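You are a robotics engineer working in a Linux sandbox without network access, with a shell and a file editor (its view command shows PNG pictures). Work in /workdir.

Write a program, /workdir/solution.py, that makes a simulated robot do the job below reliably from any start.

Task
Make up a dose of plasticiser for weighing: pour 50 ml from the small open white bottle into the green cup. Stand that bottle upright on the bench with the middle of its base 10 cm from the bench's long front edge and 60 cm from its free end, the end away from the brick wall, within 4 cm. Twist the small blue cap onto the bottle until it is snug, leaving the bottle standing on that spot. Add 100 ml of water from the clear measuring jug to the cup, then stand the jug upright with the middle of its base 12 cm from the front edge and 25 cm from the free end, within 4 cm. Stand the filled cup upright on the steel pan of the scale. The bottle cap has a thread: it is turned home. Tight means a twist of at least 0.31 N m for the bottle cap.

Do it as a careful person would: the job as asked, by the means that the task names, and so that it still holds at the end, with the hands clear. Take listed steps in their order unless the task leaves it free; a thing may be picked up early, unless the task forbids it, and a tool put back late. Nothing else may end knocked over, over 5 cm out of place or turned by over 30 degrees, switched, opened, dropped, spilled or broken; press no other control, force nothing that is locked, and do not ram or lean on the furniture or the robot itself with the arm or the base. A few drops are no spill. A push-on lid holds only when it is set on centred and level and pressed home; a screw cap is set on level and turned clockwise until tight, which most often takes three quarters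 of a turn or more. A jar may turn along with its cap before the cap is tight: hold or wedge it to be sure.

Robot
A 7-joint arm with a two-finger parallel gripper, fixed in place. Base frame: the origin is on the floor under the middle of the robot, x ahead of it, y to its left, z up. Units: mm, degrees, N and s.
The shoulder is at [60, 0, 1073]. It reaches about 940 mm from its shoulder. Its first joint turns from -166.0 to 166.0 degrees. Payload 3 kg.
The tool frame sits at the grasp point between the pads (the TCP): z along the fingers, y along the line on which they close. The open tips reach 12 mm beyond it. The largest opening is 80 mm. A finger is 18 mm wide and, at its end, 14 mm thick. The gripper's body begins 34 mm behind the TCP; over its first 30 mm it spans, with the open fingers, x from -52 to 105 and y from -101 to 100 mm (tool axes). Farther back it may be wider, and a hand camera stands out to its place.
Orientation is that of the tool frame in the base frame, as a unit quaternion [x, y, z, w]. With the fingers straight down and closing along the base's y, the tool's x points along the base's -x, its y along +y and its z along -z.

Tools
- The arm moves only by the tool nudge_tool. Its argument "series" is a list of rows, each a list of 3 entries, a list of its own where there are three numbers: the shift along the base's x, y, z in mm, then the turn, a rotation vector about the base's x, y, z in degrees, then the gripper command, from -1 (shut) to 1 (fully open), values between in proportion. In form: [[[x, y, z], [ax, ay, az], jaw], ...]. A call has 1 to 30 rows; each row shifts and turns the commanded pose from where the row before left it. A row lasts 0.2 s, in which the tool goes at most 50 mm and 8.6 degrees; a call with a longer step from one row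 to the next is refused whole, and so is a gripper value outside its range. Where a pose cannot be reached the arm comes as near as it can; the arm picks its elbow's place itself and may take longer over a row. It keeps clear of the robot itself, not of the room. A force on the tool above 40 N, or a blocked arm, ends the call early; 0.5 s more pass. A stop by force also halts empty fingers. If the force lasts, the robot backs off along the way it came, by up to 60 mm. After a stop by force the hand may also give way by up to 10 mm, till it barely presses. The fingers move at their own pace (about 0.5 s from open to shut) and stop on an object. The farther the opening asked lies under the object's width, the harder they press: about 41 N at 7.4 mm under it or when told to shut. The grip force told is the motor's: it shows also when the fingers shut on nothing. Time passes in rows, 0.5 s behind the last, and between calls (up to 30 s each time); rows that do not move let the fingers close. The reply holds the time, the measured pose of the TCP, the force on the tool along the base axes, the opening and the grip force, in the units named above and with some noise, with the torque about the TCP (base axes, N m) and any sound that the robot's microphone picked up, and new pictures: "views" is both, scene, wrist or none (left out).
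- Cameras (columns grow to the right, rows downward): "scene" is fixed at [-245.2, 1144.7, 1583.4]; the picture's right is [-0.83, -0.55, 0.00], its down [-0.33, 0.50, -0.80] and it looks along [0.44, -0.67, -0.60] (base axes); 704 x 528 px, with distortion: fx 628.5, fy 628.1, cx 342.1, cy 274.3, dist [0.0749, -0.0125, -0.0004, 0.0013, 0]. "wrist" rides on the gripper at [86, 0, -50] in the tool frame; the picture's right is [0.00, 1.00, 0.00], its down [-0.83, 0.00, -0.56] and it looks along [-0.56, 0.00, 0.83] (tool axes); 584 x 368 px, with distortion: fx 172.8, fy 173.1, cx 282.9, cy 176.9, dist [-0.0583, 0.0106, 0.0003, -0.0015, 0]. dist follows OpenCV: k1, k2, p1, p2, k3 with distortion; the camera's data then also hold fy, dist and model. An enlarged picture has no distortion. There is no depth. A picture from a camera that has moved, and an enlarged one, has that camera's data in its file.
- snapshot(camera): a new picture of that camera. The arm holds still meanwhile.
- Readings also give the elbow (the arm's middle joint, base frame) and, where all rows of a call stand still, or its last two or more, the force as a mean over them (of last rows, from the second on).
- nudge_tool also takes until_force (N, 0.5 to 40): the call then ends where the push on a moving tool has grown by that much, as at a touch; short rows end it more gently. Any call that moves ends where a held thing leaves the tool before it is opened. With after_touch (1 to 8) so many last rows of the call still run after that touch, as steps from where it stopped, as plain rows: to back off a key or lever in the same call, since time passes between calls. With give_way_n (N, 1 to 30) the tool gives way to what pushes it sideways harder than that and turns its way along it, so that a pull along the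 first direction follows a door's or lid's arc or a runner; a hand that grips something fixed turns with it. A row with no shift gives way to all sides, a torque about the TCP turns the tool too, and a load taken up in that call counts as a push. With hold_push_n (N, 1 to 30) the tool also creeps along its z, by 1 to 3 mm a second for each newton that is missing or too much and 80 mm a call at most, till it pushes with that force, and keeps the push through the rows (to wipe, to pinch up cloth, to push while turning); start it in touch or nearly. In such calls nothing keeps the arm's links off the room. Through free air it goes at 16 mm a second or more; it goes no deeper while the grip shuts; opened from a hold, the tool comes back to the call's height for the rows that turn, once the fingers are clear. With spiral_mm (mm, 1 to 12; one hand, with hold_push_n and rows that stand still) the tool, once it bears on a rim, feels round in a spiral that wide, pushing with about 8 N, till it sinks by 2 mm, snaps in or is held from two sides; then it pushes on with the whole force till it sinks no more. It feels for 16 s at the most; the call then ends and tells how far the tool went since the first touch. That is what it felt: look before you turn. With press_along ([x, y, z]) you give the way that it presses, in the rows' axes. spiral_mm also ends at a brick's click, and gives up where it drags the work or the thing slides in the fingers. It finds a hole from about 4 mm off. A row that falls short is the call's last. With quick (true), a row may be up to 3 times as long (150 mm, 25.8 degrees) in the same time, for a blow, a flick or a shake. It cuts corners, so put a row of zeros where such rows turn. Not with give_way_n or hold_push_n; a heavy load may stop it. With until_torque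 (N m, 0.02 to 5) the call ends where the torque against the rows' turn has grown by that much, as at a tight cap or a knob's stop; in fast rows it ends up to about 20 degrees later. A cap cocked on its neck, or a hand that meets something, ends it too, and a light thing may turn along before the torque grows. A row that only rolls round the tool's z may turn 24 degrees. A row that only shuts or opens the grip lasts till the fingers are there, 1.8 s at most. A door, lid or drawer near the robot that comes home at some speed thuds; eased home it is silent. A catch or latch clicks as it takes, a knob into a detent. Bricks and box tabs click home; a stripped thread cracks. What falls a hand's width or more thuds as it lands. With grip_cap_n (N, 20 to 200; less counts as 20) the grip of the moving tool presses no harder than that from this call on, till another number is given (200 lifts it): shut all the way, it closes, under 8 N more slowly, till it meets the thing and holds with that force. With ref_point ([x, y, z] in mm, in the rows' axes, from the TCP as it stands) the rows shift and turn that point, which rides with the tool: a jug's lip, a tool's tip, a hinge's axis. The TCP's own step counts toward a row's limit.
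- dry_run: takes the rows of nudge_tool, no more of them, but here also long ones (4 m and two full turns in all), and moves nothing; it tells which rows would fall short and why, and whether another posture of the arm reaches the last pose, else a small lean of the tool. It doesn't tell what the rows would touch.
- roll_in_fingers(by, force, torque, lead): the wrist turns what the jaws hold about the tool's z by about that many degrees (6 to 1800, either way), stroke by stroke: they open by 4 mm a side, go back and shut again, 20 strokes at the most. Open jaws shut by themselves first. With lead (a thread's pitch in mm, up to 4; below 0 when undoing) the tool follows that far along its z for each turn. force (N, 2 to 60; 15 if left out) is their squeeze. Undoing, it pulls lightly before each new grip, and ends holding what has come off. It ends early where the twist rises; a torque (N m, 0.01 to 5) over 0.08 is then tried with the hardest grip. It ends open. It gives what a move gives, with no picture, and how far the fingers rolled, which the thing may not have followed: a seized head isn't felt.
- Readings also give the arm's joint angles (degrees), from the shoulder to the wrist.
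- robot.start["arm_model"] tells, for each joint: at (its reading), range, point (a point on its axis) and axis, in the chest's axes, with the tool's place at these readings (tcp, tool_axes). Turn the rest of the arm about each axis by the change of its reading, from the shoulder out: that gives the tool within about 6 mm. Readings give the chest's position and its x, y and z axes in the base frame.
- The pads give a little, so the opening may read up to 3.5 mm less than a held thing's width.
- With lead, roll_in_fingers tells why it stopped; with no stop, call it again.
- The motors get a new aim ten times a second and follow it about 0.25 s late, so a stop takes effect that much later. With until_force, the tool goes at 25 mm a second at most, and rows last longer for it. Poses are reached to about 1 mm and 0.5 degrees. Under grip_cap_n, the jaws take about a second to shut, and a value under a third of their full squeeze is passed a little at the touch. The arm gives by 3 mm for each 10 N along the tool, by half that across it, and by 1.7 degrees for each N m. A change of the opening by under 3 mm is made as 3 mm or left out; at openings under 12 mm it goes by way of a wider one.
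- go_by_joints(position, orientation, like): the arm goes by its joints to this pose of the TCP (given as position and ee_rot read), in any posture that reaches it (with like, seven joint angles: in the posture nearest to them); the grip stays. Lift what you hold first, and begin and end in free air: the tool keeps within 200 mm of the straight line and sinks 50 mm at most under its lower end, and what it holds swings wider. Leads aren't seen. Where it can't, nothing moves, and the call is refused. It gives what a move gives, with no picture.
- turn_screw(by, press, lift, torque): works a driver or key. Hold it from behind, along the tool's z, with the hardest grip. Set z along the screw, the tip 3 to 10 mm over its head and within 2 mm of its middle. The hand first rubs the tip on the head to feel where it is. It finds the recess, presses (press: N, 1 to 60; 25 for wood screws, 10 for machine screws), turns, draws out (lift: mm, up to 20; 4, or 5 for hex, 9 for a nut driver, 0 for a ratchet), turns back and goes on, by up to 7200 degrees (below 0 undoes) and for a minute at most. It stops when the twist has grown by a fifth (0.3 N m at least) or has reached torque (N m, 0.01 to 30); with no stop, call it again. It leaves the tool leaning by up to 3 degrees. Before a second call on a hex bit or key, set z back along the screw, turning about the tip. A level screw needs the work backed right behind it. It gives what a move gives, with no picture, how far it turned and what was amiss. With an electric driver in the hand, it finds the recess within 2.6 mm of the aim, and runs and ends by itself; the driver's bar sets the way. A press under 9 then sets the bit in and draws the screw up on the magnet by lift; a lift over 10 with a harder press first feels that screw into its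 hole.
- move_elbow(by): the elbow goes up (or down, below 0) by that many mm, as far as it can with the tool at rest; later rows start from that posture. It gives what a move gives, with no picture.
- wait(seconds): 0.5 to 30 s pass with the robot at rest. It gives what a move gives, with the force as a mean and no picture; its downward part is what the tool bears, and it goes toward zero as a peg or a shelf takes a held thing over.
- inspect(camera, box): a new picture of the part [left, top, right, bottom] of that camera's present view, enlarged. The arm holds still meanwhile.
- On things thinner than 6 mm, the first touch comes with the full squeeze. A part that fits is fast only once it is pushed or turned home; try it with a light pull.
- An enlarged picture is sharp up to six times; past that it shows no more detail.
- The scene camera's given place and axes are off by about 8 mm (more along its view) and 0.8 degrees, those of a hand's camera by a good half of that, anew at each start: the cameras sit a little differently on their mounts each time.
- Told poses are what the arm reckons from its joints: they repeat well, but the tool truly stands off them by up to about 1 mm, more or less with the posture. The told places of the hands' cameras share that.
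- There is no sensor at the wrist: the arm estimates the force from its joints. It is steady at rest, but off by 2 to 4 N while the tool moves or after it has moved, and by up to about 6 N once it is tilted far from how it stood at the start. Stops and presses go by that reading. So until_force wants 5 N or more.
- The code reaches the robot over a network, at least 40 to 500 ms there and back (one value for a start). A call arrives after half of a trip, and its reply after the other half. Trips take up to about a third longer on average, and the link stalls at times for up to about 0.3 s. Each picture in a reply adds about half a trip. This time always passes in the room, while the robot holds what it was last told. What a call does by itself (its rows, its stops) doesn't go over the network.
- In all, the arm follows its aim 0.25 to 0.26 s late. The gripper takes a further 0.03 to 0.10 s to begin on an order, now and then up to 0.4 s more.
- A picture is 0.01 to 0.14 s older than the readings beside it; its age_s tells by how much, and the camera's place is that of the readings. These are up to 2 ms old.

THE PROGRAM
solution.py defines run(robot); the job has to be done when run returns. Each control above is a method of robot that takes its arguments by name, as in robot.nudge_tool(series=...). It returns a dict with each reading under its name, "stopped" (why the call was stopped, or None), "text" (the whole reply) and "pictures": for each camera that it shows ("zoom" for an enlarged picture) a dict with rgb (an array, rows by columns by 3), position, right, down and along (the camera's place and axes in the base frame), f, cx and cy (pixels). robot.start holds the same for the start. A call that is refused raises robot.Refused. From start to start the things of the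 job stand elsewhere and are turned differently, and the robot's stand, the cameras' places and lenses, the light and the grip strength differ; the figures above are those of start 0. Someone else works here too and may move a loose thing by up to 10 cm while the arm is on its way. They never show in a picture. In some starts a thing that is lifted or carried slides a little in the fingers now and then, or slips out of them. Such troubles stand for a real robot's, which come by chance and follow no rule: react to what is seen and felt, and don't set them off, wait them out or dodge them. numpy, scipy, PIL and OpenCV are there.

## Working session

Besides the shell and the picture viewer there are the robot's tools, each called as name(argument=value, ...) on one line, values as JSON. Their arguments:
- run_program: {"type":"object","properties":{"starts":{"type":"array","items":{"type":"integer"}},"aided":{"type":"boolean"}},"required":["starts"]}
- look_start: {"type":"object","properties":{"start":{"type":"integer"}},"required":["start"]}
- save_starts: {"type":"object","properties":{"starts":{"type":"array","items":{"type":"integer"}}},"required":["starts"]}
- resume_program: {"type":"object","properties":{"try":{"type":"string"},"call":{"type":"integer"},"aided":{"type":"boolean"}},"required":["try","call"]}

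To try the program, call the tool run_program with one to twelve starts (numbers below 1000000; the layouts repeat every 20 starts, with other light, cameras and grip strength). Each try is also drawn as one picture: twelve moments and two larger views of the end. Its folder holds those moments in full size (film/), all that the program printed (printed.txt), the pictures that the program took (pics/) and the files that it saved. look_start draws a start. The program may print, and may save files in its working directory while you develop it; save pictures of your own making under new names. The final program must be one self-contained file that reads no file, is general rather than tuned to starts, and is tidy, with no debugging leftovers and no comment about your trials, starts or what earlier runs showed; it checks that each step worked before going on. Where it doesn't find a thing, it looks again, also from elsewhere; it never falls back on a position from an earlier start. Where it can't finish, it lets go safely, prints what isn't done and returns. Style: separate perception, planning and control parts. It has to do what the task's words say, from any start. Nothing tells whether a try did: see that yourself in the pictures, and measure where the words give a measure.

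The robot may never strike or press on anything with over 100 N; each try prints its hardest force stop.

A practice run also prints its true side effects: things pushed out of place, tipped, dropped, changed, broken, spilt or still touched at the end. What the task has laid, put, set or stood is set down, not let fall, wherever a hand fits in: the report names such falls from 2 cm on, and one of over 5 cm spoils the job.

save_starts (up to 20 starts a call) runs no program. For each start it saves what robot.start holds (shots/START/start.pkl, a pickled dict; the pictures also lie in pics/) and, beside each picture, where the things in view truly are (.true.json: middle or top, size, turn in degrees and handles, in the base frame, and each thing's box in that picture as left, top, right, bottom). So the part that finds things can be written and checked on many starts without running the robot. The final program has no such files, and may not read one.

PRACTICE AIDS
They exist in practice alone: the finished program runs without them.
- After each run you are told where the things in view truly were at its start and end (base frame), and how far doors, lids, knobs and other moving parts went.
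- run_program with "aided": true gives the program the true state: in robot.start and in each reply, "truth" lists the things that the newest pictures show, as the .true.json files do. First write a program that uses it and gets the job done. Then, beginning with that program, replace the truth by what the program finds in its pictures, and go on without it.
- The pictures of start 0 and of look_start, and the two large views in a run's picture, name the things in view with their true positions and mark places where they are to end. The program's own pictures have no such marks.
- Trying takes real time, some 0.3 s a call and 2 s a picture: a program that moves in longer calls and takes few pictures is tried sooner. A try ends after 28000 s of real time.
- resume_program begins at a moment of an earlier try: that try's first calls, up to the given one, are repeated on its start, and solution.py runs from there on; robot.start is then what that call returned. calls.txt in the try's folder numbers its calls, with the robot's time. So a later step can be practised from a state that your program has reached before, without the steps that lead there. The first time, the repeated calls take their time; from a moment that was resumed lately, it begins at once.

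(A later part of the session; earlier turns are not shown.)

```bash
cd /workdir && ls && ls dev src runs && cat src/10_model.py
```

```text
dev
pics
runs
shots
solution.py
src
start0
dev:
__pycache__
base.py
cal.py
data.py
geo.py
kin.py
lib.py
m0.npy
mont.py
showlog.py
world.py

runs:
002_start0
003_start0
004_start0
005_start0
006_start0
007_start0
008_start0
008_start5
009_start5
010_start5
011_start5
013_start24
013_start35
014_start21
014_start22
014_start23
014_start26
014_start27
014_start29
014_start31
014_start32
014_start38
014_start39

src:
10_model.py
30_plan.py
35_manoeuvre.py
40_control.py
"""Dose plasticiser and water into the green cup, cap the bottle and stand the cup on the scale.

The file has five parts: the known shapes, perception, planning, control, and the job itself.
Lengths are in mm, angles in degrees (joint angles in radians), volumes in ml.
"""
import copy
import itertools

import cv2
import numpy as np
from scipy.ndimage import map_coordinates
from scipy.optimize import least_squares
from scipy.spatial.transform import Rotation

# ======================================================================================
# The task and the shapes of its things
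# ======================================================================================

PLASTICISER_DOSE = 50.0
WATER_DOSE = 100.0
BOTTLE_SPOT = (600.0, 100.0)        # from the bench's free end, from its front edge
JUG_SPOT = (250.0, 120.0)
SPOT_TOLERANCE = 40.0
TIGHT = 0.31                        # N m

BENCH_Z = 850.0
PAN_Z = 955.0
PAN_SIZE = (296.0, 220.0)

# Outlines of the round things as (radius, height) from the foot up.
OUTLINE = {
    "bottle": np.array([[35.0, 0.0], [35.0, 113.0], [16.0, 144.0], [16.0, 165.0]]),
    "cup": np.array([[39.0, 0.0], [52.0, 85.0]]),
    "jug": np.array([[50.0, 0.0], [60.0, 145.0]]),
    "cap": np.array([[19.0, 0.0], [19.0, 16.0]]),
}
HEIGHT = {name: outline[-1, 1] for name, outline in OUTLINE.items()}
JUG_SPOUT = 70.5                    # the spout's tip from the jug's axis
JUG_HANDLE = (89.0, 102.5, 10.0)    # inner and outer face from the axis, half width
JUG_HANDLE_Z = (27.0, 138.0)

UP = np.array([0.0, 0.0, 1.0])


class Trouble(Exception):
    """A step did not work out."""


def heading(angle):
    """Level unit vector(s) at this angle from the base's x."""
    angle = np.radians(angle)
    return np.stack([np.cos(angle), np.sin(angle), np.zeros_like(angle)], -1)


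def bearing(vector):
    return float(np.degrees(np.arctan2(vector[1], vector[0])))


def wrap(angle):
    return (angle + 180.0) % 360.0 - 180.0


def pose(position=(0.0, 0.0, 0.0), turn=(0.0, 0.0, 0.0)):
    """4 x 4 pose from a position and a rotation vector."""
    result = np.eye(4)
    result[:3, :3] = Rotation.from_rotvec(turn, degrees=True).as_matrix()
    result[:3, 3] = position
    return result


def aimed_pose(position, z, x):
    """Pose with its z along one direction and its x as near to another as can be."""
    z = np.asarray(z, float) / np.linalg.norm(z)
    x = np.asarray(x, float) - z * (z @ x)
    x /= np.linalg.norm(x)
    result = pose(position)
    result[:3, :3] = np.column_stack([x, np.cross(z, x), z])
    return result


def stance(keys):
    """Pose(s) of a vessel from (x, y, z, yaw, tilt): its foot, where it pours to, how far it leans."""
    keys = np.asarray(keys, float)
    yaw, tilt = np.radians(keys[..., 3]), np.radians(keys[..., 4])
    cy, sy, ct, st = np.cos(yaw), np.sin(yaw), np.cos(tilt), np.sin(tilt)
    result = np.zeros(keys.shape[:-1] + (4, 4))
    result[..., :3, 0] = np.stack([cy * ct, sy * ct, -st], -1)
    result[..., :3, 1] = np.stack([-sy, cy, 0 * cy], -1)
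    result[..., :3, 2] = np.stack([cy * st, sy * st, ct], -1)
    result[..., :3, 3] = keys[..., :3]
    result[..., 3, 3] = 1.0
    return result


def carried(frame, points):
    """Points given in a frame, expressed in that frame's parent."""
    return np.asarray(points, float) @ frame[:3, :3].T + frame[:3, 3]


def turn_between(start, end):
    """Rotation vector(s) in the base's axes that lead from one pose to the other."""
    relative = end[..., :3, :3] @ np.swapaxes(start[..., :3, :3], -1, -2)
    return Rotation.from_matrix(relative.reshape(-1, 3, 3)).as_rotvec(degrees=True).reshape(relative.shape[:-1])


def blend(start, end, shares):
    """Poses on the straight way between two poses."""
    shares = np.asarray(shares, float)[:, None]
    result = np.tile(np.eye(4), (len(shares), 1, 1))
    result[:, :3, 3] = start[..., :3, 3] + shares * (end[..., :3, 3] - start[..., :3, 3])
    result[:, :3, :3] = (Rotation.from_rotvec(shares * turn_between(start, end), degrees=True).as_matrix()
                         @ start[..., :3, :3])
    return result


def circle(radius, count, start=0.0, end=360.0):
    return radius * heading(np.linspace(start, end, count, endpoint=False))


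class Bench:
    """The bench's own axes: u from the free end along the front edge, v from that edge inward."""

    def __init__(self, corner, yaw):
        self.yaw = yaw
        self.frame = pose([corner[0], corner[1], BENCH_Z], [0.0, 0.0, yaw])

    def point(self, u, v, height=0.0):
        return carried(self.frame, [u, v, height])

    def local(self, points):
        return (np.asarray(points) - self.frame[:3, 3]) @ self.frame[:3, :3]


class Scene:
    """What is known of the workplace: the bench, the pan's middle, and each thing's foot and yaw."""

    def __init__(self, bench=None):
        self.bench = bench
        self.pan = None
        self.foot = {}
        self.yaw = {}
```

```bash
cd /workdir && cat src/30_plan.py
```

```text
# ======================================================================================
# Planning
# ======================================================================================

LINKS = ((0, 333, 0), (0, 0, -90), (0, 316, 90), (82.5, 0, 90), (-82.5, 384, -90), (0, 0, 90), (88, 0, 90))
JOINT_SIGN = np.array([1, 1, 1, -1, 1, -1, 1.0])
JOINT_ZERO = np.radians([0, 0, 0, 0, 0, 180, 45])
JOINT_RANGE = np.radians([[-164, 164], [-99, 99], [-164, 164], [6, 174], [-164, 164], [-33, 179], [-209, 119]])
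ARM_FOOT = np.array([60.0, 0.0, 740.0])
STAND_POLE = np.array([-160.0, 170.0])
WRIST_TO_TCP = pose([0, 0, 207], [0, 0, 135])
WRIST_CAMERA = pose([86, 0, -50], [0, -34.3, 0]) @ pose(turn=[0, 0, 90])

# Balls (x, y, z, radius) that cover the arm, by the frame that carries them; frame 7 is the tool.
ARM_BALLS = {
    2: [[0, 0, -90, 65], [82, 45, 0, 62]],
    3: [[0, 0, 45, 62], [-82, 90, 0, 62]],
    4: [[0, 0, -220, 60], [0, 65, -140, 45], [0, 90, -70, 42], [0, 80, 0, 54], [0, 20, 0, 54]],
    5: [[0, 0, 0, 56], [88, 35, 0, 50], [88, -15, 0, 50]],
    6: [[0, 0, 75, 48], [45, 45, 82, 32]],
}
HAND_BALLS = np.array([[x, y, z, 22.0] for x in (-11, 11) for y in (-81, -40, 0, 40, 81) for z in (-55, -90)]
                      + [[86, 0, -55, 24], [52, 0, -78, 16], [-35, 0, -75, 20]], float)
FINGER_BALLS = np.array([[0, 7, 3, 10], [0, 10, -12, 11], [0, 15, -26, 13]], float)

GOOD_JOINT_MARGIN = 20.0
GOOD_CLEARANCE = 25.0
LEAST_SAFETY = 0.12


def chain(joints):
    """Frames of the seven links and the tool for a batch of postures: (n, 8, 4, 4)."""
    angles = np.atleast_2d(joints) * JOINT_SIGN + JOINT_ZERO
    frames = np.empty((len(angles), 8, 4, 4))
    frame = pose(ARM_FOOT)
    for index, (reach, rise, twist) in enumerate(LINKS):
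        ct, st = np.cos(np.radians(twist)), np.sin(np.radians(twist))
        c, s = np.cos(angles[:, index]), np.sin(angles[:, index])
        link = np.zeros((len(angles), 4, 4))
        link[:, 0, 0], link[:, 0, 1], link[:, 0, 3] = c, -s, reach
        link[:, 1, 0], link[:, 1, 1], link[:, 1, 2], link[:, 1, 3] = s * ct, c * ct, -st, -st * rise
        link[:, 2, 0], link[:, 2, 1], link[:, 2, 2], link[:, 2, 3] = s * st, c * st, ct, ct * rise
        link[:, 3, 3] = 1.0
        frame = frames[:, index] = frame @ link
    frames[:, 7] = frame @ WRIST_TO_TCP
    return frames


def step_toward(joints, targets, damping=1e-4):
    """One least-motion step of each posture toward its tool pose, and the miss before it."""
    frames = chain(joints)
    tool = frames[:, 7]
    axes = frames[:, :7, :3, 2] * JOINT_SIGN[:, None]
    levers = (tool[:, None, :3, 3] - frames[:, :7, :3, 3]) / 1000.0
    columns = np.concatenate([np.cross(axes, levers), axes], 2)
    miss = np.concatenate([(targets[..., :3, 3] - tool[:, :3, 3]) / 1000.0,
                           np.radians(turn_between(tool, targets))], 1)
    gram = np.swapaxes(columns, 1, 2) @ columns + damping * np.eye(6)
    step = (columns @ np.linalg.solve(gram, miss[..., None]))[..., 0]
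    step *= np.minimum(1.0, 0.5 / (np.abs(step).max(1, keepdims=True) + 1e-9))
    return joints + step, np.linalg.norm(miss, axis=1)


def joint_margin(joints):
    return np.degrees(np.minimum(joints - JOINT_RANGE[:, 0], JOINT_RANGE[:, 1] - joints).min(-1))


def postures(targets):
    """Different elbow-up postures that reach these tool poses: (index of the pose, joints)."""
    seeds = np.radians([[swing, 10, -swing, 110, roll, 70, 0] for swing in (-45, 0, 45) for roll in (-100, 0, 100)])
    index = np.repeat(np.arange(len(targets)), len(seeds))
    joints = np.tile(seeds, (len(targets), 1))
    offset = targets[index, :3, 3] - 207.0 * targets[index, :3, 2] - ARM_FOOT
    joints[:, 0] += np.arctan2(offset[:, 1], offset[:, 0])
    across = np.swapaxes(chain(joints)[:, 7, :3, :3], 1, 2) @ targets[index, :3, :3]
    joints[:, 6] += np.arctan2(across[:, 1, 0] - across[:, 0, 1], across[:, 0, 0] + across[:, 1, 1])
    for _ in range(25):
        joints, miss = step_toward(joints, targets[index], 1e-3)
    middle = JOINT_RANGE.mean(1)
    joints = middle + np.radians(wrap(np.degrees(joints - middle)))
    kept = []
    for i in np.flatnonzero((miss < 2e-3) & (joint_margin(joints) > 3.0) & (np.abs(joints[:, 2]) < 1.5)):
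        if all(index[i] != index[k] or np.abs(joints[i] - joints[k]).max() > 0.4 for k in kept[-len(seeds):]):
            kept.append(i)
    return index[kept], joints[kept]


def body_balls(name):
    """Balls that cover a thing, in its own frame."""
    outline = OUTLINE[name]
    balls = []
    for height in np.linspace(12.0, max(HEIGHT[name] - 12.0, 12.0), max(1, int(HEIGHT[name] / 35))):
        radius = np.interp(height, outline[:, 1], outline[:, 0])
        balls += [[x, y, height, 14.0] for x, y, _ in circle(radius - 12.0, 8)]
    if name == "jug":
        balls += [[-96.0, 0, height, 12.0] for height in (37, 70, 100, 128)] + [[JUG_SPOUT - 10, 0, 137, 11.0]]
    return np.array(balls)


class Planner:
    """Rates tool paths by how the arm would follow them, and finds safe ways through free air."""

    def __init__(self, scene):
        self.scene = scene

    def distance(self, points, ignore=()):
        """Distance of points from the furniture, the clutter and the job's things."""
        scene = self.scene
        result = np.hypot(*(points[..., :2] - STAND_POLE).T).T - 50.0
        if scene.bench is None:
            return np.minimum(result, points[..., 2] - BENCH_Z - 200.0)
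        local = scene.bench.local(points)
        far = 1e4
        if scene.pan is None:
            boxes = [(-far, far, 250.0, far, 110.0), (-far, far, 450.0, far, 300.0), (-far, far, 640.0, far, 425.0)]
        else:
            u, v, _ = scene.bench.local(scene.pan)
            boxes = [(-far, far, v - 300, far, 60.0),            # the row of bricks and tools
                     (u - 130, u + 45, v - 297, far, 86.0),      # the brush in that row
                     (u - 165, u + 165, v - 205, far, 106.0),    # the scale
                     (u + 175, far, v - 90, far, 300.0),         # the pump and the control box
                     (-far, u - 180, v + 60, far, 275.0),        # the spray bottle
                     (-far, far, v + 115, far, 425.0)]           # the scale's display
        if "pan" in ignore:
            del boxes[2]
        if "bench" not in ignore:
            boxes.append((0.0, far, 0.0, far, 0.0))
        for u0, u1, v0, v1, top in boxes:
            du = np.maximum(np.maximum(u0 - local[..., 0], local[..., 0] - u1), 0.0)
            dv = np.maximum(np.maximum(v0 - local[..., 1], local[..., 1] - v1), 0.0)
            dz = np.maximum(local[..., 2] - top, 0.0)
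            result = np.minimum(result, np.sqrt(du * du + dv * dv + dz * dz))
        for name, foot in scene.foot.items():
            if name in ignore:
                continue
            posts = [(foot, OUTLINE[name], HEIGHT[name] + (6.0 if name == "bottle" else 0.0))]
            if name == "jug":
                spout = heading(scene.yaw[name])
                posts += [(foot - 92.0 * spout, np.array([[13.0, 0.0]]), JUG_HANDLE_Z[1]),
                          (foot + 50.0 * spout, np.array([[0.0, 110.0], [21.0, 145.0]]), HEIGHT[name])]
            for centre, outline, top in posts:
                offset = points - centre
                side = np.hypot(offset[..., 0], offset[..., 1]) - np.interp(offset[..., 2], outline[:, 1], outline[:, 0])
                result = np.minimum(result, np.hypot(np.maximum(side, 0.0), np.maximum(offset[..., 2] - top, 0.0)))
        return result

    def clearance(self, joints, opening, load=None, touching=()):
        """Least room round the arm, hand and load; hand and load may touch what is named."""
        frames = chain(joints)

        def placed(frame, balls):
            balls = np.asarray(balls, float)
            return balls[:, :3] @ np.swapaxes(frames[:, frame, :3, :3], 1, 2) + frames[:, None, frame, :3, 3], balls[:, 3]

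        def from_own_body(centres):
            offset = centres - ARM_FOOT
            return np.hypot(np.hypot(offset[..., 0], offset[..., 1]), np.maximum(offset[..., 2] - 350.0, 0.0)) - 115.0

        held = tuple(name for name in touching if name not in ("bench", "pan"))
        fingers = FINGER_BALLS + [0.0, opening / 2, 0.0, 0.0]
        groups = [(frame, balls, ()) for frame, balls in ARM_BALLS.items()]
        groups += [(7, HAND_BALLS, held), (7, np.vstack([fingers, fingers * [1, -1, 1, 1]]), touching)]
        if load is not None:
            groups.append((7, load, touching))
        room = np.full(len(frames), np.inf)
        for frame, balls, ignore in groups:
            centres, radii = placed(frame, balls)
            distance = self.distance(centres, ignore)
            if frame >= 5:
                distance = np.minimum(distance, from_own_body(centres))
            room = np.minimum(room, (distance - radii).min(1))
        return room

    def follow(self, joints, paths, opening, load=None, touching=()):
        """Let each posture follow its path (n, steps, 4, 4). Gives safety (1 is ample), end joints, travel."""
        joints = np.array(np.atleast_2d(joints))
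        safety, travel = np.ones(len(joints)), np.zeros(len(joints))
        for step in range(paths.shape[1]):
            live = np.flatnonzero(safety > -1.0)
            if not len(live):
                break
            now = joints[live]
            for _ in range(3):
                now, miss = step_toward(now, paths[live, step])
            stride = np.degrees(np.abs(now - joints[live]).max(1))
            safety[live] = np.min([safety[live], joint_margin(now) / GOOD_JOINT_MARGIN,
                                   (np.degrees(now[:, 3]) - 30.0) / GOOD_JOINT_MARGIN,
                                   self.clearance(now, opening, load, touching) / GOOD_CLEARANCE,
                                   (40.0 - stride) / 20.0, np.where(miss < 4e-3, 1.0, -2.0)], axis=0)
            joints[live] = now
            travel[live] += stride
        return safety, joints, travel

    def sweep(self, start, ends, opening, load=None):
        """Safety of straight moves in joint space from one posture to each of several."""
        ends = np.atleast_2d(ends)
        shares = np.linspace(0.0, 1.0, 25)[1:, None, None]
        way = (start + shares * (ends - start)).reshape(-1, 7)
        room = self.clearance(way, opening, load).reshape(len(shares), -1).min(0)
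        return np.minimum(1.0, room / min(GOOD_CLEARANCE, max(self.clearance(start, opening, load)[0], 5.0)))

    def way(self, start, end, opening):
        """Postures to pass through from one posture to another, or None."""
        if self.sweep(start, end, opening)[0] > 0.95:
            return [end]
        vias = np.array([(1 - share) * start + share * end for share in (0.25, 0.5, 0.75)
                         for _ in range(6)])
        vias[:, 1] -= np.radians(np.tile([10, 20, 30, 10, 20, 0], 3))
        vias[:, 3] -= np.radians(np.tile([10, 20, 30, 30, 45, 20], 3))
        safety = np.minimum(self.sweep(start, vias, opening), self.sweep(end, vias, opening))
        safety[joint_margin(vias) < 3.0] = -1.0
        best = int(np.argmax(safety))
        return [vias[best], end] if safety[best] > 0.6 else None

    def best_way(self, start, ends, merits, opening):
        """Which of these postures to take, by their merit and the way there: (index, way) or None."""
        costs = np.degrees(np.abs(ends - start) * [1, 1, 1, 1, 1, 1, 0.3]).max(1) / 600.0
        for index in np.argsort(costs - merits)[:8]:
            way = self.way(start, ends[index], opening) if merits[index] > LEAST_SAFETY else None
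            if way is not None:
                return index, way
        return None

    def way_to_view(self, start, camera, target, opening, unlike=()):
        """A way to a posture with the hand's camera at one point and aimed at another, or None."""
        yaws = np.arange(0.0, 360.0, 20.0)
        index, ends = postures(np.array([view_pose(camera, target, yaw) for yaw in yaws]))
        if not len(index):
            return None
        merits = np.min([np.ones(len(ends)), joint_margin(ends) / GOOD_JOINT_MARGIN,
                         self.clearance(ends, opening) / GOOD_CLEARANCE], axis=0)
        for yaw in unlike:
            merits *= 1.0 - 0.3 * np.cos(np.radians(yaws[index] - yaw) / 2) ** 4
        choice = self.best_way(start, ends, merits, opening)
        return choice and choice[1]


def view_pose(camera, target, yaw):
    """The tool's pose that aims the hand's camera at a target, the picture's down being toward yaw."""
    return aimed_pose(camera, target - camera, heading(yaw)) @ pose(turn=[0, 0, -90]) @ np.linalg.inv(WRIST_CAMERA)


def key_path(keys, held, step=35.0, turn=9.0):
    """Tool paths (n, steps, 4, 4) that take a held thing through key stances (n, keys, 5)."""
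    keys = np.asarray(keys, float)
    pieces = []
    for index in range(keys.shape[1] - 1):
        change = keys[:, index + 1] - keys[:, index]
        count = max(np.linalg.norm(change[:, :3], axis=1).max() / step, np.abs(change[:, 3:]).max() / turn)
        shares = np.linspace(0.0, 1.0, int(np.ceil(count + 1e-6)) + 1)[1:, None]
        pieces.append(keys[:, index, None] + shares * change[:, None])
    return stance(np.concatenate(pieces, 1)) @ np.linalg.inv(held)


def load_balls(name, held):
    balls = body_balls(name)
    return np.column_stack([carried(held, balls[:, :3]), balls[:, 3]])
```

```bash
cd /workdir && cat src/35_manoeuvre.py src/40_control.py
```

```text
# ---- handling the vessels that are poured from

LIP = {"bottle": 16.0, "jug": JUG_SPOUT}
POUR_TILTS = {"bottle": (44.0, 96.0), "jug": (34.0, 86.0)}      # where the camera looks straight down; the most
CARRY_HEIGHT = 115.0
YAW_STEP = 15.0


class Grip:
    """A way to hold a thing: the tool's pose and its way in, both in the thing's frame."""

    def __init__(self, name, tool, way_in, opening, gap, sides=()):
        self.name = name
        self.held = np.linalg.inv(tool)
        self.way_in = np.array(way_in, float)       # offsets from the grasp, the farthest first
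        self.opening = opening                      # on the way in
        self.gap = gap                              # least and most opening that means a hold
        self.sides = sides                          # to which sides the camera sees past the thing

    def entry(self, keys, step=30.0):
        """Tool paths from the hover to the grasp for things at these stances."""
        corners = np.vstack([self.way_in, np.zeros(3)])
        offsets = [corners[:1]] + [np.linspace(a, b, int(np.linalg.norm(b - a) / step) + 2)[1:]
                                   for a, b in zip(corners, corners[1:])]
        shifts = np.array([pose(offset) for offset in np.vstack(offsets)])
        return stance(keys)[..., None, :, :] @ shifts @ np.linalg.inv(self.held)


def bottle_grip():
    """Round the body, from the side; the bottle pours away from the hand."""
    return Grip("bottle", aimed_pose([-7.0, 0.0, 80.0], [1.0, 0.0, -0.2126], UP),
                [[-70, 0, 120], [-70, 0, 0]], 80.0, (62.0, 74.0), (-1, 1))


def rim_grip(name, angle, side, depth=12.0):
    """A pinch of the wall from above, at this angle round the rim."""
    (low, _), (high, height) = OUTLINE[name]
    lean = (high - low) / height
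    outward = heading(angle)
    tool = aimed_pose((high - 1.0 - lean * depth) * outward + (height - depth) * UP,
                      -UP - lean * outward, side * heading(angle + 90.0))
    return Grip(name, tool, [[0, 0, 110], 30.0 * (UP + lean * outward)], 30.0, (0.6, 7.0), (side,))


def pour_key(name, cup, yaw, tilt):
    """The stance that holds the lip as low over the cup as the vessel's side allows."""
    height = HEIGHT[name]
    heights = np.linspace(0.0, height, 60)
    radii = np.interp(heights, OUTLINE[name][:, 1], OUTLINE[name][:, 0])
    radii = np.maximum(radii, LIP[name] - 0.6 * (height - heights))
    c, s = np.cos(np.radians(tilt)), np.sin(np.radians(tilt))
    ahead, above = radii * c + heights * s, heights * c - radii * s
    back = 12.0 + ahead[-1]
    outside = np.maximum(back - ahead - OUTLINE["cup"][-1, 0], 0.0)
    room = 13.0
    needed = HEIGHT["cup"] + np.sqrt(np.maximum(room ** 2 - outside ** 2, 0.0)) - above
    lift = max(needed[outside < room].max(), 30.0 - above.min())
    return np.r_[cup - back * heading(yaw) + lift * UP, yaw, tilt]


def gauge_key(grip, cup, yaw, side):
    """The stance from which the camera looks past the held vessel into the cup."""
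    key = np.array([0.0, 0.0, 0.0, yaw, POUR_TILTS[grip.name][0]])
    camera = (stance(key) @ np.linalg.inv(grip.held) @ WRIST_CAMERA)[:3, 3]
    aside = {"bottle": 160.0, "jug": 110.0}[grip.name]
    key[:3] = cup + (HEIGHT["cup"] + 245.0) * UP - side * aside * heading(yaw + 90.0) - camera
    return key


def upright_key(foot, yaw, lift=0.0):
    return np.r_[foot + lift * UP, yaw, 0.0]


class Pouring:
    """Searches for the headings with which a vessel is picked up, poured and put down."""

    def __init__(self, planner, grip, goal):
        self.planner, self.grip, self.goal = planner, grip, goal
        self.cup = planner.scene.foot["cup"]
        self.low, self.high = POUR_TILTS[grip.name]

    def to_cup(self, key, yaw):
        ready = pour_key(self.grip.name, self.cup, yaw, self.low)
        return [key, np.r_[ready[:2], key[2], yaw, 0.0], np.r_[ready[:2], max(key[2], ready[2]), yaw, self.low], ready]

    def tilting(self, yaw, start, end):
        tilts = np.linspace(start, end, int(abs(end - start) / 6.0) + 2)
        return [pour_key(self.grip.name, self.cup, yaw, tilt) for tilt in tilts]

    def to_gauge(self, yaw, side):
        ready, gauge = pour_key(self.grip.name, self.cup, yaw, self.low), gauge_key(self.grip, self.cup, yaw, side)
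        return [ready, np.r_[ready[:2], gauge[2:]], gauge]

    def to_goal(self, key, yaw):
        lift = max(key[2] - BENCH_Z, CARRY_HEIGHT)
        return [key, np.r_[key[:2], BENCH_Z + lift, key[3], 0.0], upright_key(self.goal, yaw, lift),
                upright_key(self.goal, yaw, 30.0)]

    def rate(self, joints, keys, touching=()):
        grip = self.grip
        return self.planner.follow(joints, key_path(keys, grip.held), np.mean(grip.gap),
                                   load_balls(grip.name, grip.held), (grip.name,) + touching)

    def placings(self, joints, keys):
        """For each posture and stance the best way to put the vessel down: (merit, yaw)."""
        turns = np.arange(-150.0, 151.0, YAW_STEP * 2)
        index = np.repeat(np.arange(len(keys)), len(turns))
        yaws = keys[index, 3] + np.tile(turns, len(keys))
        safety, joints, travel = self.rate(joints[index], [self.to_goal(keys[i], y) for i, y in zip(index, yaws)])
        stands = np.array([upright_key(self.goal, yaw) for yaw in yaws])
        leave = self.planner.follow(joints, self.grip.entry(stands)[:, ::-1], self.grip.opening,
                                    touching=(self.grip.name,))[0]
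        if self.grip.name == "jug":
            handles = self.goal - JUG_HANDLE[1] * heading(yaws) + 40.0 * UP
            leave = np.minimum(leave, self.planner.distance(handles, ("jug", "bench")) / 60.0)
        merit = merit_of(np.minimum(safety, leave), travel).reshape(len(keys), -1)
        best = merit.argmax(1)
        return merit.max(1), yaws.reshape(merit.shape)[np.arange(len(keys)), best]

    def pourings(self, joints, keys, keep=12):
        """The best of all ways on from these postures and stances: (merit, which of them, yaw, side)."""
        turns = np.arange(-180.0, 181.0, YAW_STEP)
        index = np.repeat(np.arange(len(keys)), len(turns))
        yaws = keys[index, 3] + np.tile(turns, len(keys))
        safety, joints, travel = self.rate(joints[index], [self.to_cup(keys[i], y)[:3] for i, y in zip(index, yaws)])
        paths = [self.to_cup(keys[i], y)[2:3] + self.tilting(y, self.low, self.high) for i, y in zip(index, yaws)]
        joints[safety < 0.0] = joints[np.argmax(safety)]
        tilt_safety, _, tilt_travel = self.rate(joints, paths, ("cup",))
        safety, travel = np.minimum(safety, tilt_safety), travel + tilt_travel
        best = (-np.inf, 0, 0.0, 1)
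        good = np.argsort(-merit_of(safety, travel))[:keep]
        for side in self.grip.sides:
            paths = [[paths[i][0]] + self.to_gauge(yaws[i], side)[1:] for i in good]
            side_safety, ends, _ = self.rate(joints[good], paths, ("cup",))
            merit = np.minimum(merit_of(np.minimum(safety[good], side_safety), travel[good]),
                               self.placings(ends, np.array([path[-1] for path in paths]))[0] + 0.1)
            pick = good[np.argmax(merit)]
            best = max(best, (merit.max(), index[pick], yaws[pick], side))
            paths = {i: path for i, path in zip(good, paths)}
        return best

    def pickings(self, yaws, keep=10):
        """The best way to pick the vessel up with one of these yaws: (merit, yaw, posture at the hover)."""
        foot = self.planner.scene.foot[self.grip.name]
        index, hover, safety, joints = entries(self.planner, self.grip, [upright_key(foot, yaw) for yaw in yaws])
        if not len(index):
            return -np.inf, 0.0, None
        keys = np.array([[upright_key(foot, yaws[i], lift) for lift in (0.0, CARRY_HEIGHT)] for i in index])
        lift_safety, joints, _ = self.planner.follow(joints, key_path(keys, self.grip.held), self.grip.opening,
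                                                     touching=(self.grip.name,))
        safety = np.minimum(safety, lift_safety)
        good = np.argsort(-safety - joint_margin(joints) / 1000.0)[:keep]
        good = good[safety[good] >= min(safety[good[0]], 1.0) - 0.25]
        merit, which, _, _ = self.pourings(joints[good], keys[good, 1])
        pick = good[which]
        return min(merit, safety[pick]), yaws[index[pick]], hover[pick]


def merit_of(safety, travel):
    return safety - travel / 3000.0


def entries(planner, grip, keys, touching=()):
    """Ways into a grip at these stances: (index of the stance, hover posture, safety, posture in the grip)."""
    paths = grip.entry(np.array(keys))
    index, hover = postures(paths[:, 0])
    if not len(index):
        return index, hover, np.zeros(0), hover
    safety, joints, _ = planner.follow(hover, paths[index], grip.opening, touching=(grip.name,) + touching)
    return index, hover, safety, joints


# ======================================================================================
# Control
# ======================================================================================

OPEN = 80.0
SHUT = 0.0


class Arm:
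    """Moves the tool along paths and keeps track of the commanded pose."""

    def __init__(self, robot):
        self.robot = robot
        self.reading = robot.start
        self.aim = self.tool
        self.opening = robot.start["finger_gap"] if robot.start["gripper_force"] < 5.0 else SHUT

    @property
    def tool(self):
        return pose(self.reading["position"], Rotation.from_quat(self.reading["ee_rot"]).as_rotvec(degrees=True))

    @property
    def joints(self):
        return np.radians(self.reading["joint angles"])

    @property
    def gap(self):
        return self.reading["finger_gap"]

    def send(self, poses, **options):
        """One row for each pose. Gives why the call ended early, or None."""
        jaw = float(np.clip(self.opening / 40.0 - 1.0, -1.0, 1.0))
        before = np.concatenate([self.aim[None], poses[:-1]])
        shifts, turns = poses[:, :3, 3] - before[:, :3, 3], turn_between(before, poses)
        rows = [[shift.round(3).tolist(), turn.round(3).tolist(), jaw] for shift, turn in zip(shifts, turns)]
        self.reading = self.robot.nudge_tool(series=rows, **options)
        cut = self.reading["stopped"] or ("out of reach" if "out of reach" in self.reading["text"] else None)
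        self.aim = self.tool if cut or "hold_push_n" in options else poses[-1].copy()
        return cut

    def glide(self, path, speed=150.0, turn_speed=30.0):
        """Follow a path with a soft start and stop."""
        path = np.concatenate([self.aim[None], np.reshape(path, (-1, 4, 4))])
        spans = np.maximum(np.linalg.norm(np.diff(path[:, :3, 3], axis=0), axis=1) / speed,
                           np.linalg.norm(turn_between(path[:-1], path[1:]), axis=1) / turn_speed)
        clock = np.concatenate([[0.0], np.cumsum(spans + 1e-6)])
        calls = int(np.ceil(clock[-1] / 5.4))
        count = int(np.ceil(clock[-1] / calls / 0.2)) + (2 if clock[-1] > 0.3 else 0)
        weights = np.minimum(1.0, np.minimum(np.arange(1, count + 1), np.arange(count, 0, -1)) / 3.0)
        for call in range(calls):
            times = (call + np.cumsum(weights) / weights.sum()) * clock[-1] / calls
            place = np.interp(times, clock, np.arange(len(path)))
            piece = np.minimum(place.astype(int), len(path) - 2)
            cut = self.send(blend(path[piece], path[piece + 1], place - piece))
            if cut:
                raise Trouble(f"a move was cut short ({cut})")

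    def shift(self, offset, speed=100.0):
        self.glide(pose(offset) @ self.aim, speed)

    def press(self, offset, force=6.0, step=2.0):
        """Creep along an offset until the tool meets something; tells whether it did."""
        count = int(np.clip(np.ceil(np.linalg.norm(offset) / step), 1, 30))
        path = blend(self.aim, pose(offset) @ self.aim, np.arange(1, count + 1) / count)
        return self.send(path, until_force=force) is not None

    def grip(self, opening, **options):
        self.opening = opening
        self.send(np.stack([self.aim] * 2), **options)

    def swing(self, way):
        """Go by the joints through these postures, in hops short enough to stay on the planned way."""
        for end in way:
            start = self.joints
            hops = int(np.ceil(np.abs(end - start).max() / np.radians(70.0) + 1e-6))
            for hop in range(1, hops + 1):
                joints = start + (end - start) * hop / hops
                target = chain(joints)[0, 7]
                self.reading = self.robot.go_by_joints(
                    position=target[:3, 3].tolist(), like=np.degrees(joints).tolist(),
                    orientation=Rotation.from_matrix(target[:3, :3]).as_quat().tolist())
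                self.aim = self.tool
                if self.reading["stopped"]:
                    raise Trouble(f"a move was cut short ({self.reading['stopped']})")

    def rest(self, seconds):
        self.reading = self.robot.wait(seconds=float(seconds))
```

```bash
cd /workdir && for f in dev/base.py dev/geo.py dev/cal.py dev/lib.py dev/world.py dev/data.py dev/showlog.py solution.py; do echo "#### $f"; cat $f; done
```

```text
#### dev/base.py
import numpy as np, pickle
from scipy.spatial.transform import Rotation as Rot
def pose(r): return np.array(r['position'],float), Rot.from_quat(r['ee_rot']).as_matrix()
def frame(z,x):
    z=np.array(z,float); z/=np.linalg.norm(z); x=np.array(x,float); x=x-z*(x@z); x/=np.linalg.norm(x)
    return np.column_stack([x,np.cross(z,x),z])
def rv(v): return Rot.from_rotvec(np.radians(v)).as_matrix()
class Arm:
    def __init__(s,robot):
        s.r=robot; s.last=robot.start; s.jaw=1.0 if robot.start['finger_gap']>78 else -1.0
    @property
    def p(s): return pose(s.last)[0]
    @property
    def R(s): return pose(s.last)[1]
    def rows(s,rows,**k):
        s.last=s.r.nudge_tool(series=rows,**k)
        if s.last['stopped']: print('STOPPED',s.last['stopped'])
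        if 'out of reach' in s.last['text']: print('SHORT',[l for l in s.last['text'].split('\n') if 'out of reach' in l])
        return s.last
    def move(s,p=None,R=None,step=40,astep=7,**k):
        p=s.p if p is None else np.array(p,float); R=s.R if R is None else R
        d=p-s.p; w=np.degrees(Rot.from_matrix(R@s.R.T).as_rotvec())
        n=max(1,int(np.ceil(max(np.linalg.norm(d)/step,np.linalg.norm(w)/astep))))
        rows=[[(d/n).tolist(),(w/n).tolist(),s.jaw]]*n
        for i in range(0,n,30):
            r=s.rows(rows[i:i+30],**k)
            if r['stopped']: break
        return r
    def grip(s,jaw,n=2,**k):
        s.jaw=jaw
        return s.rows([[[0,0,0],[0,0,0],jaw]]*n,**k)
def brief(r): return {k:r.get(k) for k in ('t','position','force','wrist_torque','finger_gap','gripper_force','joint angles')}
def thing(r,name):
    for t in r.get('truth',[]):
        if t['name']==name: return t
class Log:
    def __init__(s,robot):
        s._r=robot; s.start=robot.start; s.Refused=robot.Refused; s.log=[('start',{},s._strip(robot.start))]
    def _strip(s,r):
        d={k:v for k,v in r.items() if k!='pictures'}
        d['cams']={c:{k:v for k,v in p.items() if k!='rgb'} for c,p in r.get('pictures',{}).items()}
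        return d
    def __getattr__(s,n):
        f=getattr(s._r,n)
        def g(**k):
            r=f(**k); s.log.append((n,k,s._strip(r))); return r
        return g
    def save(s): pickle.dump(s.log,open('log.pkl','wb'))
CAM=np.array([86,0,-50.]); TILT=np.degrees(np.arctan2(.5634,.8262))
def view(cam,target,az):
    """tool pose with the camera at cam looking at target; az: heading (deg) of the picture's down"""
    al=np.array(target,float)-cam; al/=np.linalg.norm(al)
    d=np.array([np.cos(np.radians(az)),np.sin(np.radians(az)),0]); 
    if abs(al[2])<0.85: d=np.array([0,0,1.])*np.sign(d@al)+d*0
    d=d-al*(al@d); d/=np.linalg.norm(d)
    s_,c_=.5634,.8262
    z=c_*al-s_*d; x=-s_*al-c_*d
    R=np.column_stack([x,np.cross(z,x),z]); return np.array(cam)-R@CAM,R
def hd(az): return np.array([np.cos(np.radians(az)),np.sin(np.radians(az)),0])
UP=np.array([0,0,1.])
def tool(az,pitch):
    """fingers along heading az, pitch deg below level, camera on top/front"""
    c,s=np.cos(np.radians(pitch)),np.sin(np.radians(pitch))
    return frame(c*hd(az)-s*UP, s*hd(az)+c*UP)
#### dev/geo.py
import numpy as np, cv2, json, pickle
from PIL import Image
from scipy.spatial.transform import Rotation as Rot
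class Cam:
    def __init__(s,d):
        s.pos=np.array(d['position'],float)
        M=np.array([d['right'],d['down'],d['along']],float); u,_,vt=np.linalg.svd(M); s.R=u@vt
        s.K=np.array([[d['f'],0,d['cx']],[0,d.get('fy',d['f']),d['cy']],[0,0,1.]]); s.dist=np.array(d.get('dist',np.zeros(5)),float)
        s.rgb=d.get('rgb')
    def proj(s,P):
        P=np.asarray(P,float); c=(P-s.pos)@s.R.T
        x=c[...,0]/c[...,2]; y=c[...,1]/c[...,2]; r2=x*x+y*y; k1,k2,p1,p2,k3=s.dist
        g=1+k1*r2+k2*r2*r2+k3*r2**3
        xd=x*g+2*p1*x*y+p2*(r2+2*x*x); yd=y*g+p1*(r2+2*y*y)+2*p2*x*y
        return np.stack([s.K[0,0]*xd+s.K[0,2],s.K[1,1]*yd+s.K[1,2]],-1)
    def ray(s,uv):
        uv=np.asarray(uv,float); sh=uv.shape[:-1]
        n=cv2.undistortPoints(uv.reshape(-1,1,2),s.K,s.dist).reshape(-1,2)
        return (np.c_[n,np.ones(len(n))]@s.R).reshape(sh+(3,))
    def plane(s,uv,z):
        d=s.ray(uv); return s.pos+d*((z-s.pos[2])/d[...,2])[...,None]
def load(f):
    d=json.load(open(f.replace('.png','.json'))); d['rgb']=np.array(Image.open(f).convert('RGB')); return Cam(d)
def truth(s):
    seen={}
    for c in ('scene','wrist'):
        for t in json.load(open(f'/workdir/shots/{s}/pics/000_{c}.true.json'))['things']: seen[t['name']]=t
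    return seen
#### dev/cal.py
import sys; sys.path.insert(0,'/workdir/dev')
from geo import *
from scipy.optimize import least_squares
import copy, itertools
def fix(c,m):
    c=copy.copy(c); c.pos=c.pos+m[:3]@c.R; c.R=Rot.from_rotvec(m[3:6]/300).as_matrix().T@c.R; return c
def ortho(c,x0,y0,w,h,z=850,res=1.0):
    X,Y=np.meshgrid(x0+np.arange(int(w/res))*res,y0+np.arange(int(h/res))*res)
    P=np.dstack([X,Y,np.full_like(X,z)]); uv=c.proj(P).astype(np.float32)
    cc=(P-c.pos)@c.R.T; ok=(cc[...,2]>1)&(np.hypot(cc[...,0],cc[...,1])<2.2*cc[...,2]); uv[~ok]=-10
    return cv2.remap(c.rgb,uv[...,0],uv[...,1],cv2.INTER_CUBIC)
def matches(a,b,x0,y0,w,h):
    A,B=[cv2.GaussianBlur(ortho(c,x0,y0,w,h).astype(np.float32),(0,0),1.0) for c in (a,b)]
    okA=A.sum(2)>0; okB=B.sum(2)>0
    A,B=[np.log(I[...,2]+8) for I in (A,B)]
    A,B=[I-cv2.GaussianBlur(I,(0,0),8) for I in (A,B)]
    m=cv2.erode((okA&okB).astype(np.uint8),np.ones((65,65),np.uint8),borderValue=0)
    out=[]
    for y in range(32,h-32,14):
      for x in range(32,w-32,14):
        if not m[y,x]: continue
        T=A[y-14:y+15,x-14:x+15]
        S=cv2.matchTemplate(B[y-32:y+33,x-32:x+33],T,cv2.TM_CCOEFF_NORMED); _,v,_,(i,j)=cv2.minMaxLoc(S)
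        if v<0.8 or not(0<i<36 and 0<j<36): continue
        H=np.array([[S[j,i-1]+S[j,i+1]-2*v,(S[j+1,i+1]+S[j-1,i-1]-S[j+1,i-1]-S[j-1,i+1])/4],[0,S[j-1,i]+S[j+1,i]-2*v]]);H[1,0]=H[0,1]
        if np.linalg.eigvalsh(H).max()>-0.02: continue
        d=-np.linalg.solve(H,[(S[j,i+1]-S[j,i-1])/2,(S[j+1,i]-S[j-1,i])/2])
        out.append(np.r_[a.proj([x0+x,y0+y,850]),b.proj([x0+x+i-18+d[0],y0+y+j-18+d[1],850])])
    return np.array(out).reshape(-1,4)
def calib(cs,region=(-150,310,900,330),free_z=True):
    M=[(a,b,matches(a,b,*region)) for a,b in itertools.combinations(cs,2)]; M=[m for m in M if len(m[2])>3]
    def res(m):
        z=850+(m[6] if free_z else 0)
        return np.concatenate([(fix(a,m).plane(u[:,:2],z)-fix(b,m).plane(u[:,2:],z))[:,:2].ravel() for a,b,u in M]+[m/20])
    m=least_squares(res,np.zeros(7),loss='soft_l1',f_scale=1).x
    m=least_squares(res,m,loss='cauchy',f_scale=0.5).x
    r=res(m); print('n',len(r)//2,'med',np.median(abs(r)).round(2),m.round(2)); return m
if __name__=='__main__':
    P='/workdir/runs/003_start0/pics/'
    L=lambda l:[load(P+f+'.png') for f in l]
    calib(L(['005_zoom','009_zoom','012_zoom']))
    calib(L(['004_wrist','008_wrist','011_wrist']))
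    calib(L(['019_zoom','032_zoom','035_zoom']))
    m=calib(L(['005_zoom','009_zoom','012_zoom','016_zoom','019_zoom','023_zoom','032_zoom','035_zoom','041_zoom','044_zoom','050_zoom']))
    np.save('/workdir/dev/m0.npy',m)
    calib(L(['004_wrist','008_wrist','011_wrist','015_wrist','018_wrist','022_wrist','031_wrist','034_wrist','040_wrist','058_wrist']))
#### dev/lib.py
import glob
for _f in sorted(glob.glob('/workdir/src/*.py')): exec(compile(open(_f).read(),_f,'exec'))
#### dev/world.py
import sys; sys.path.insert(0,'/workdir/dev')
from lib import *
import json
def true_things(s):
    seen={}
    for c in ('scene','wrist'):
        for t in json.load(open(f'/workdir/shots/{s%20}/pics/000_{c}.true.json'))['things']: seen[t['name']]=t
    return seen
def scene_from(t,scene=None):
    scene=scene or Scene()
    if 'front of the bench' in t and scene.bench is None:
        f=t['front of the bench']; yaw=f['yaw']
        top=np.array(f['top'],float)
        for y in (yaw,yaw+180):
            b=Bench(top-900*heading(y)-130*heading(y+90),y)
            if b.local([0,0,0])[1]<0: scene.bench=b
    if 'bench scale pan' in t: scene.pan=np.array(t['bench scale pan']['top'],float)
    for n,k in (('plasticiser bottle','bottle'),('mixing cup','cup'),('measuring jug','jug'),('bottle cap','cap')):
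        if n in t:
            p=np.array(t[n]['centre'],float); p[2]=t[n]['foot_top_z'][0]
            if k=='jug': p-=15.5*heading(t[n]['yaw']); scene.yaw[k]=wrap(t[n]['yaw']+180)
            scene.foot[k]=p
    return scene
def true_scene(s):
    sc=scene_from(true_things(s))
    if sc.pan is None: sc.pan=sc.bench.point(340,570,105)
    sc.foot.setdefault('cap',sc.bench.point(850,120))
    return sc
def start_scene(robot):
    sc=scene_from({t['name']:t for t in robot.start['truth']})
    if sc.pan is None: sc.pan=sc.bench.point(340,570,105)
    sc.foot.setdefault('cap',sc.bench.point(850,120))
    return sc
#### dev/data.py
import sys,glob,pickle,json; sys.path.insert(0,'/workdir/dev')
from world import *
from PIL import Image
def pic(f):
    d=json.load(open(f.replace('.png','.json'))); d['rgb']=np.array(Image.open(f).convert('RGB')); return d
def run_data(d):
    L=pickle.load(open(d+'/log.pkl','rb'))
    files=sorted(glob.glob(d+'/pics/*.png'))
    out=[]; last=None; k=0
    order=[f for f in files]
    for n,kw,r in L:
        if 'position' in r: last=r
        for c in sorted(r['cams']):
            f=order[k]; k+=1
            assert f.endswith(c+'.png'),(f,c)
            p=dict(r['cams'][c]); p['rgb']=np.array(Image.open(f).convert('RGB')); out.append((c,f,p,last,r.get('truth')))
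    return out
def tool_of(r): return pose(r['position'],Rotation.from_quat(r['ee_rot']).as_rotvec(degrees=True))
def all_truth(D):
    t={}
    for x in D[::-1]:
        for y in x[4] or []: t[y['name']]=y
    return t
SURVEYS=sorted(glob.glob('/workdir/runs/01[34]_*'))
#### dev/showlog.py
import pickle,sys,numpy as np
L=pickle.load(open(sys.argv[1]+'/log.pkl','rb')); a=int(sys.argv[2]) if len(sys.argv)>2 else 0; b=int(sys.argv[3]) if len(sys.argv)>3 else len(L)
for i,(n,k,r) in enumerate(L):
    if a<=i<b:
        s=k.get('series'); kk={x:y for x,y in k.items() if x not in('series','position','orientation','like')}
        print(i,n,(len(s),np.sum([x[0] for x in s],0).round(1).tolist(),np.sum([x[1] for x in s],0).round(0).tolist()) if s else '',kk,r.get('t'),r.get('position'),r.get('force'),r.get('wrist_torque'),r.get('finger_gap'),(r.get('stopped') or '')[:40])
#### solution.py
import sys
sys.path.insert(0,'/workdir/dev')
from world import *
from base import Log, brief
from geo import Cam
import pickle
np.set_printoptions(precision=0,suppress=True)
def run(robot):
    robot=Log(robot)
    try: go(robot)
    finally: robot.save()
def which(robot):
    p=np.array(robot.start['position'])
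    for s in range(20):
        if np.abs(np.array(pickle.load(open(f'/workdir/shots/{s}/start.pkl','rb'))['position'])-p).max()<1: return s
def go(robot):
    sc=start_scene(robot); pl=Planner(sc); a=Arm(robot); b=sc.bench
    yaws=[]
    def view(cam,tgt,zoom):
        w=pl.way_to_view(a.joints,cam,tgt,80.,yaws)
        if w is None: print('no way'); return
        a.swing(w); r=robot.snapshot(camera='wrist'); c=r['pictures']['wrist']; yaws.append(bearing(c['down']))
        for z in zoom:
            robot.inspect(camera='wrist',box=[int(283-292/z),int(177-184/z),int(283+292/z),int(177+184/z)])
    cup=sc.foot['cup']; u=b.local(cup)[0]
    view(cup+420*UP,cup,[2.])
    p=b.point(u-230,120); view(p+380*UP,p,[1.8])
    p=b.point(340,520,105); view(b.point(340,260,430),p,[])
    p=b.point(u+290,130); view(p+380*UP,p,[2.])
    p=b.point(u+100,120); view(b.point(u-80,20,260),p,[1.8])
    p=sc.foot['jug']; view(p+360*UP,p,[2.2])
    print(a.reading['t'],np.round(np.array(yaws)-b.yaw))
```

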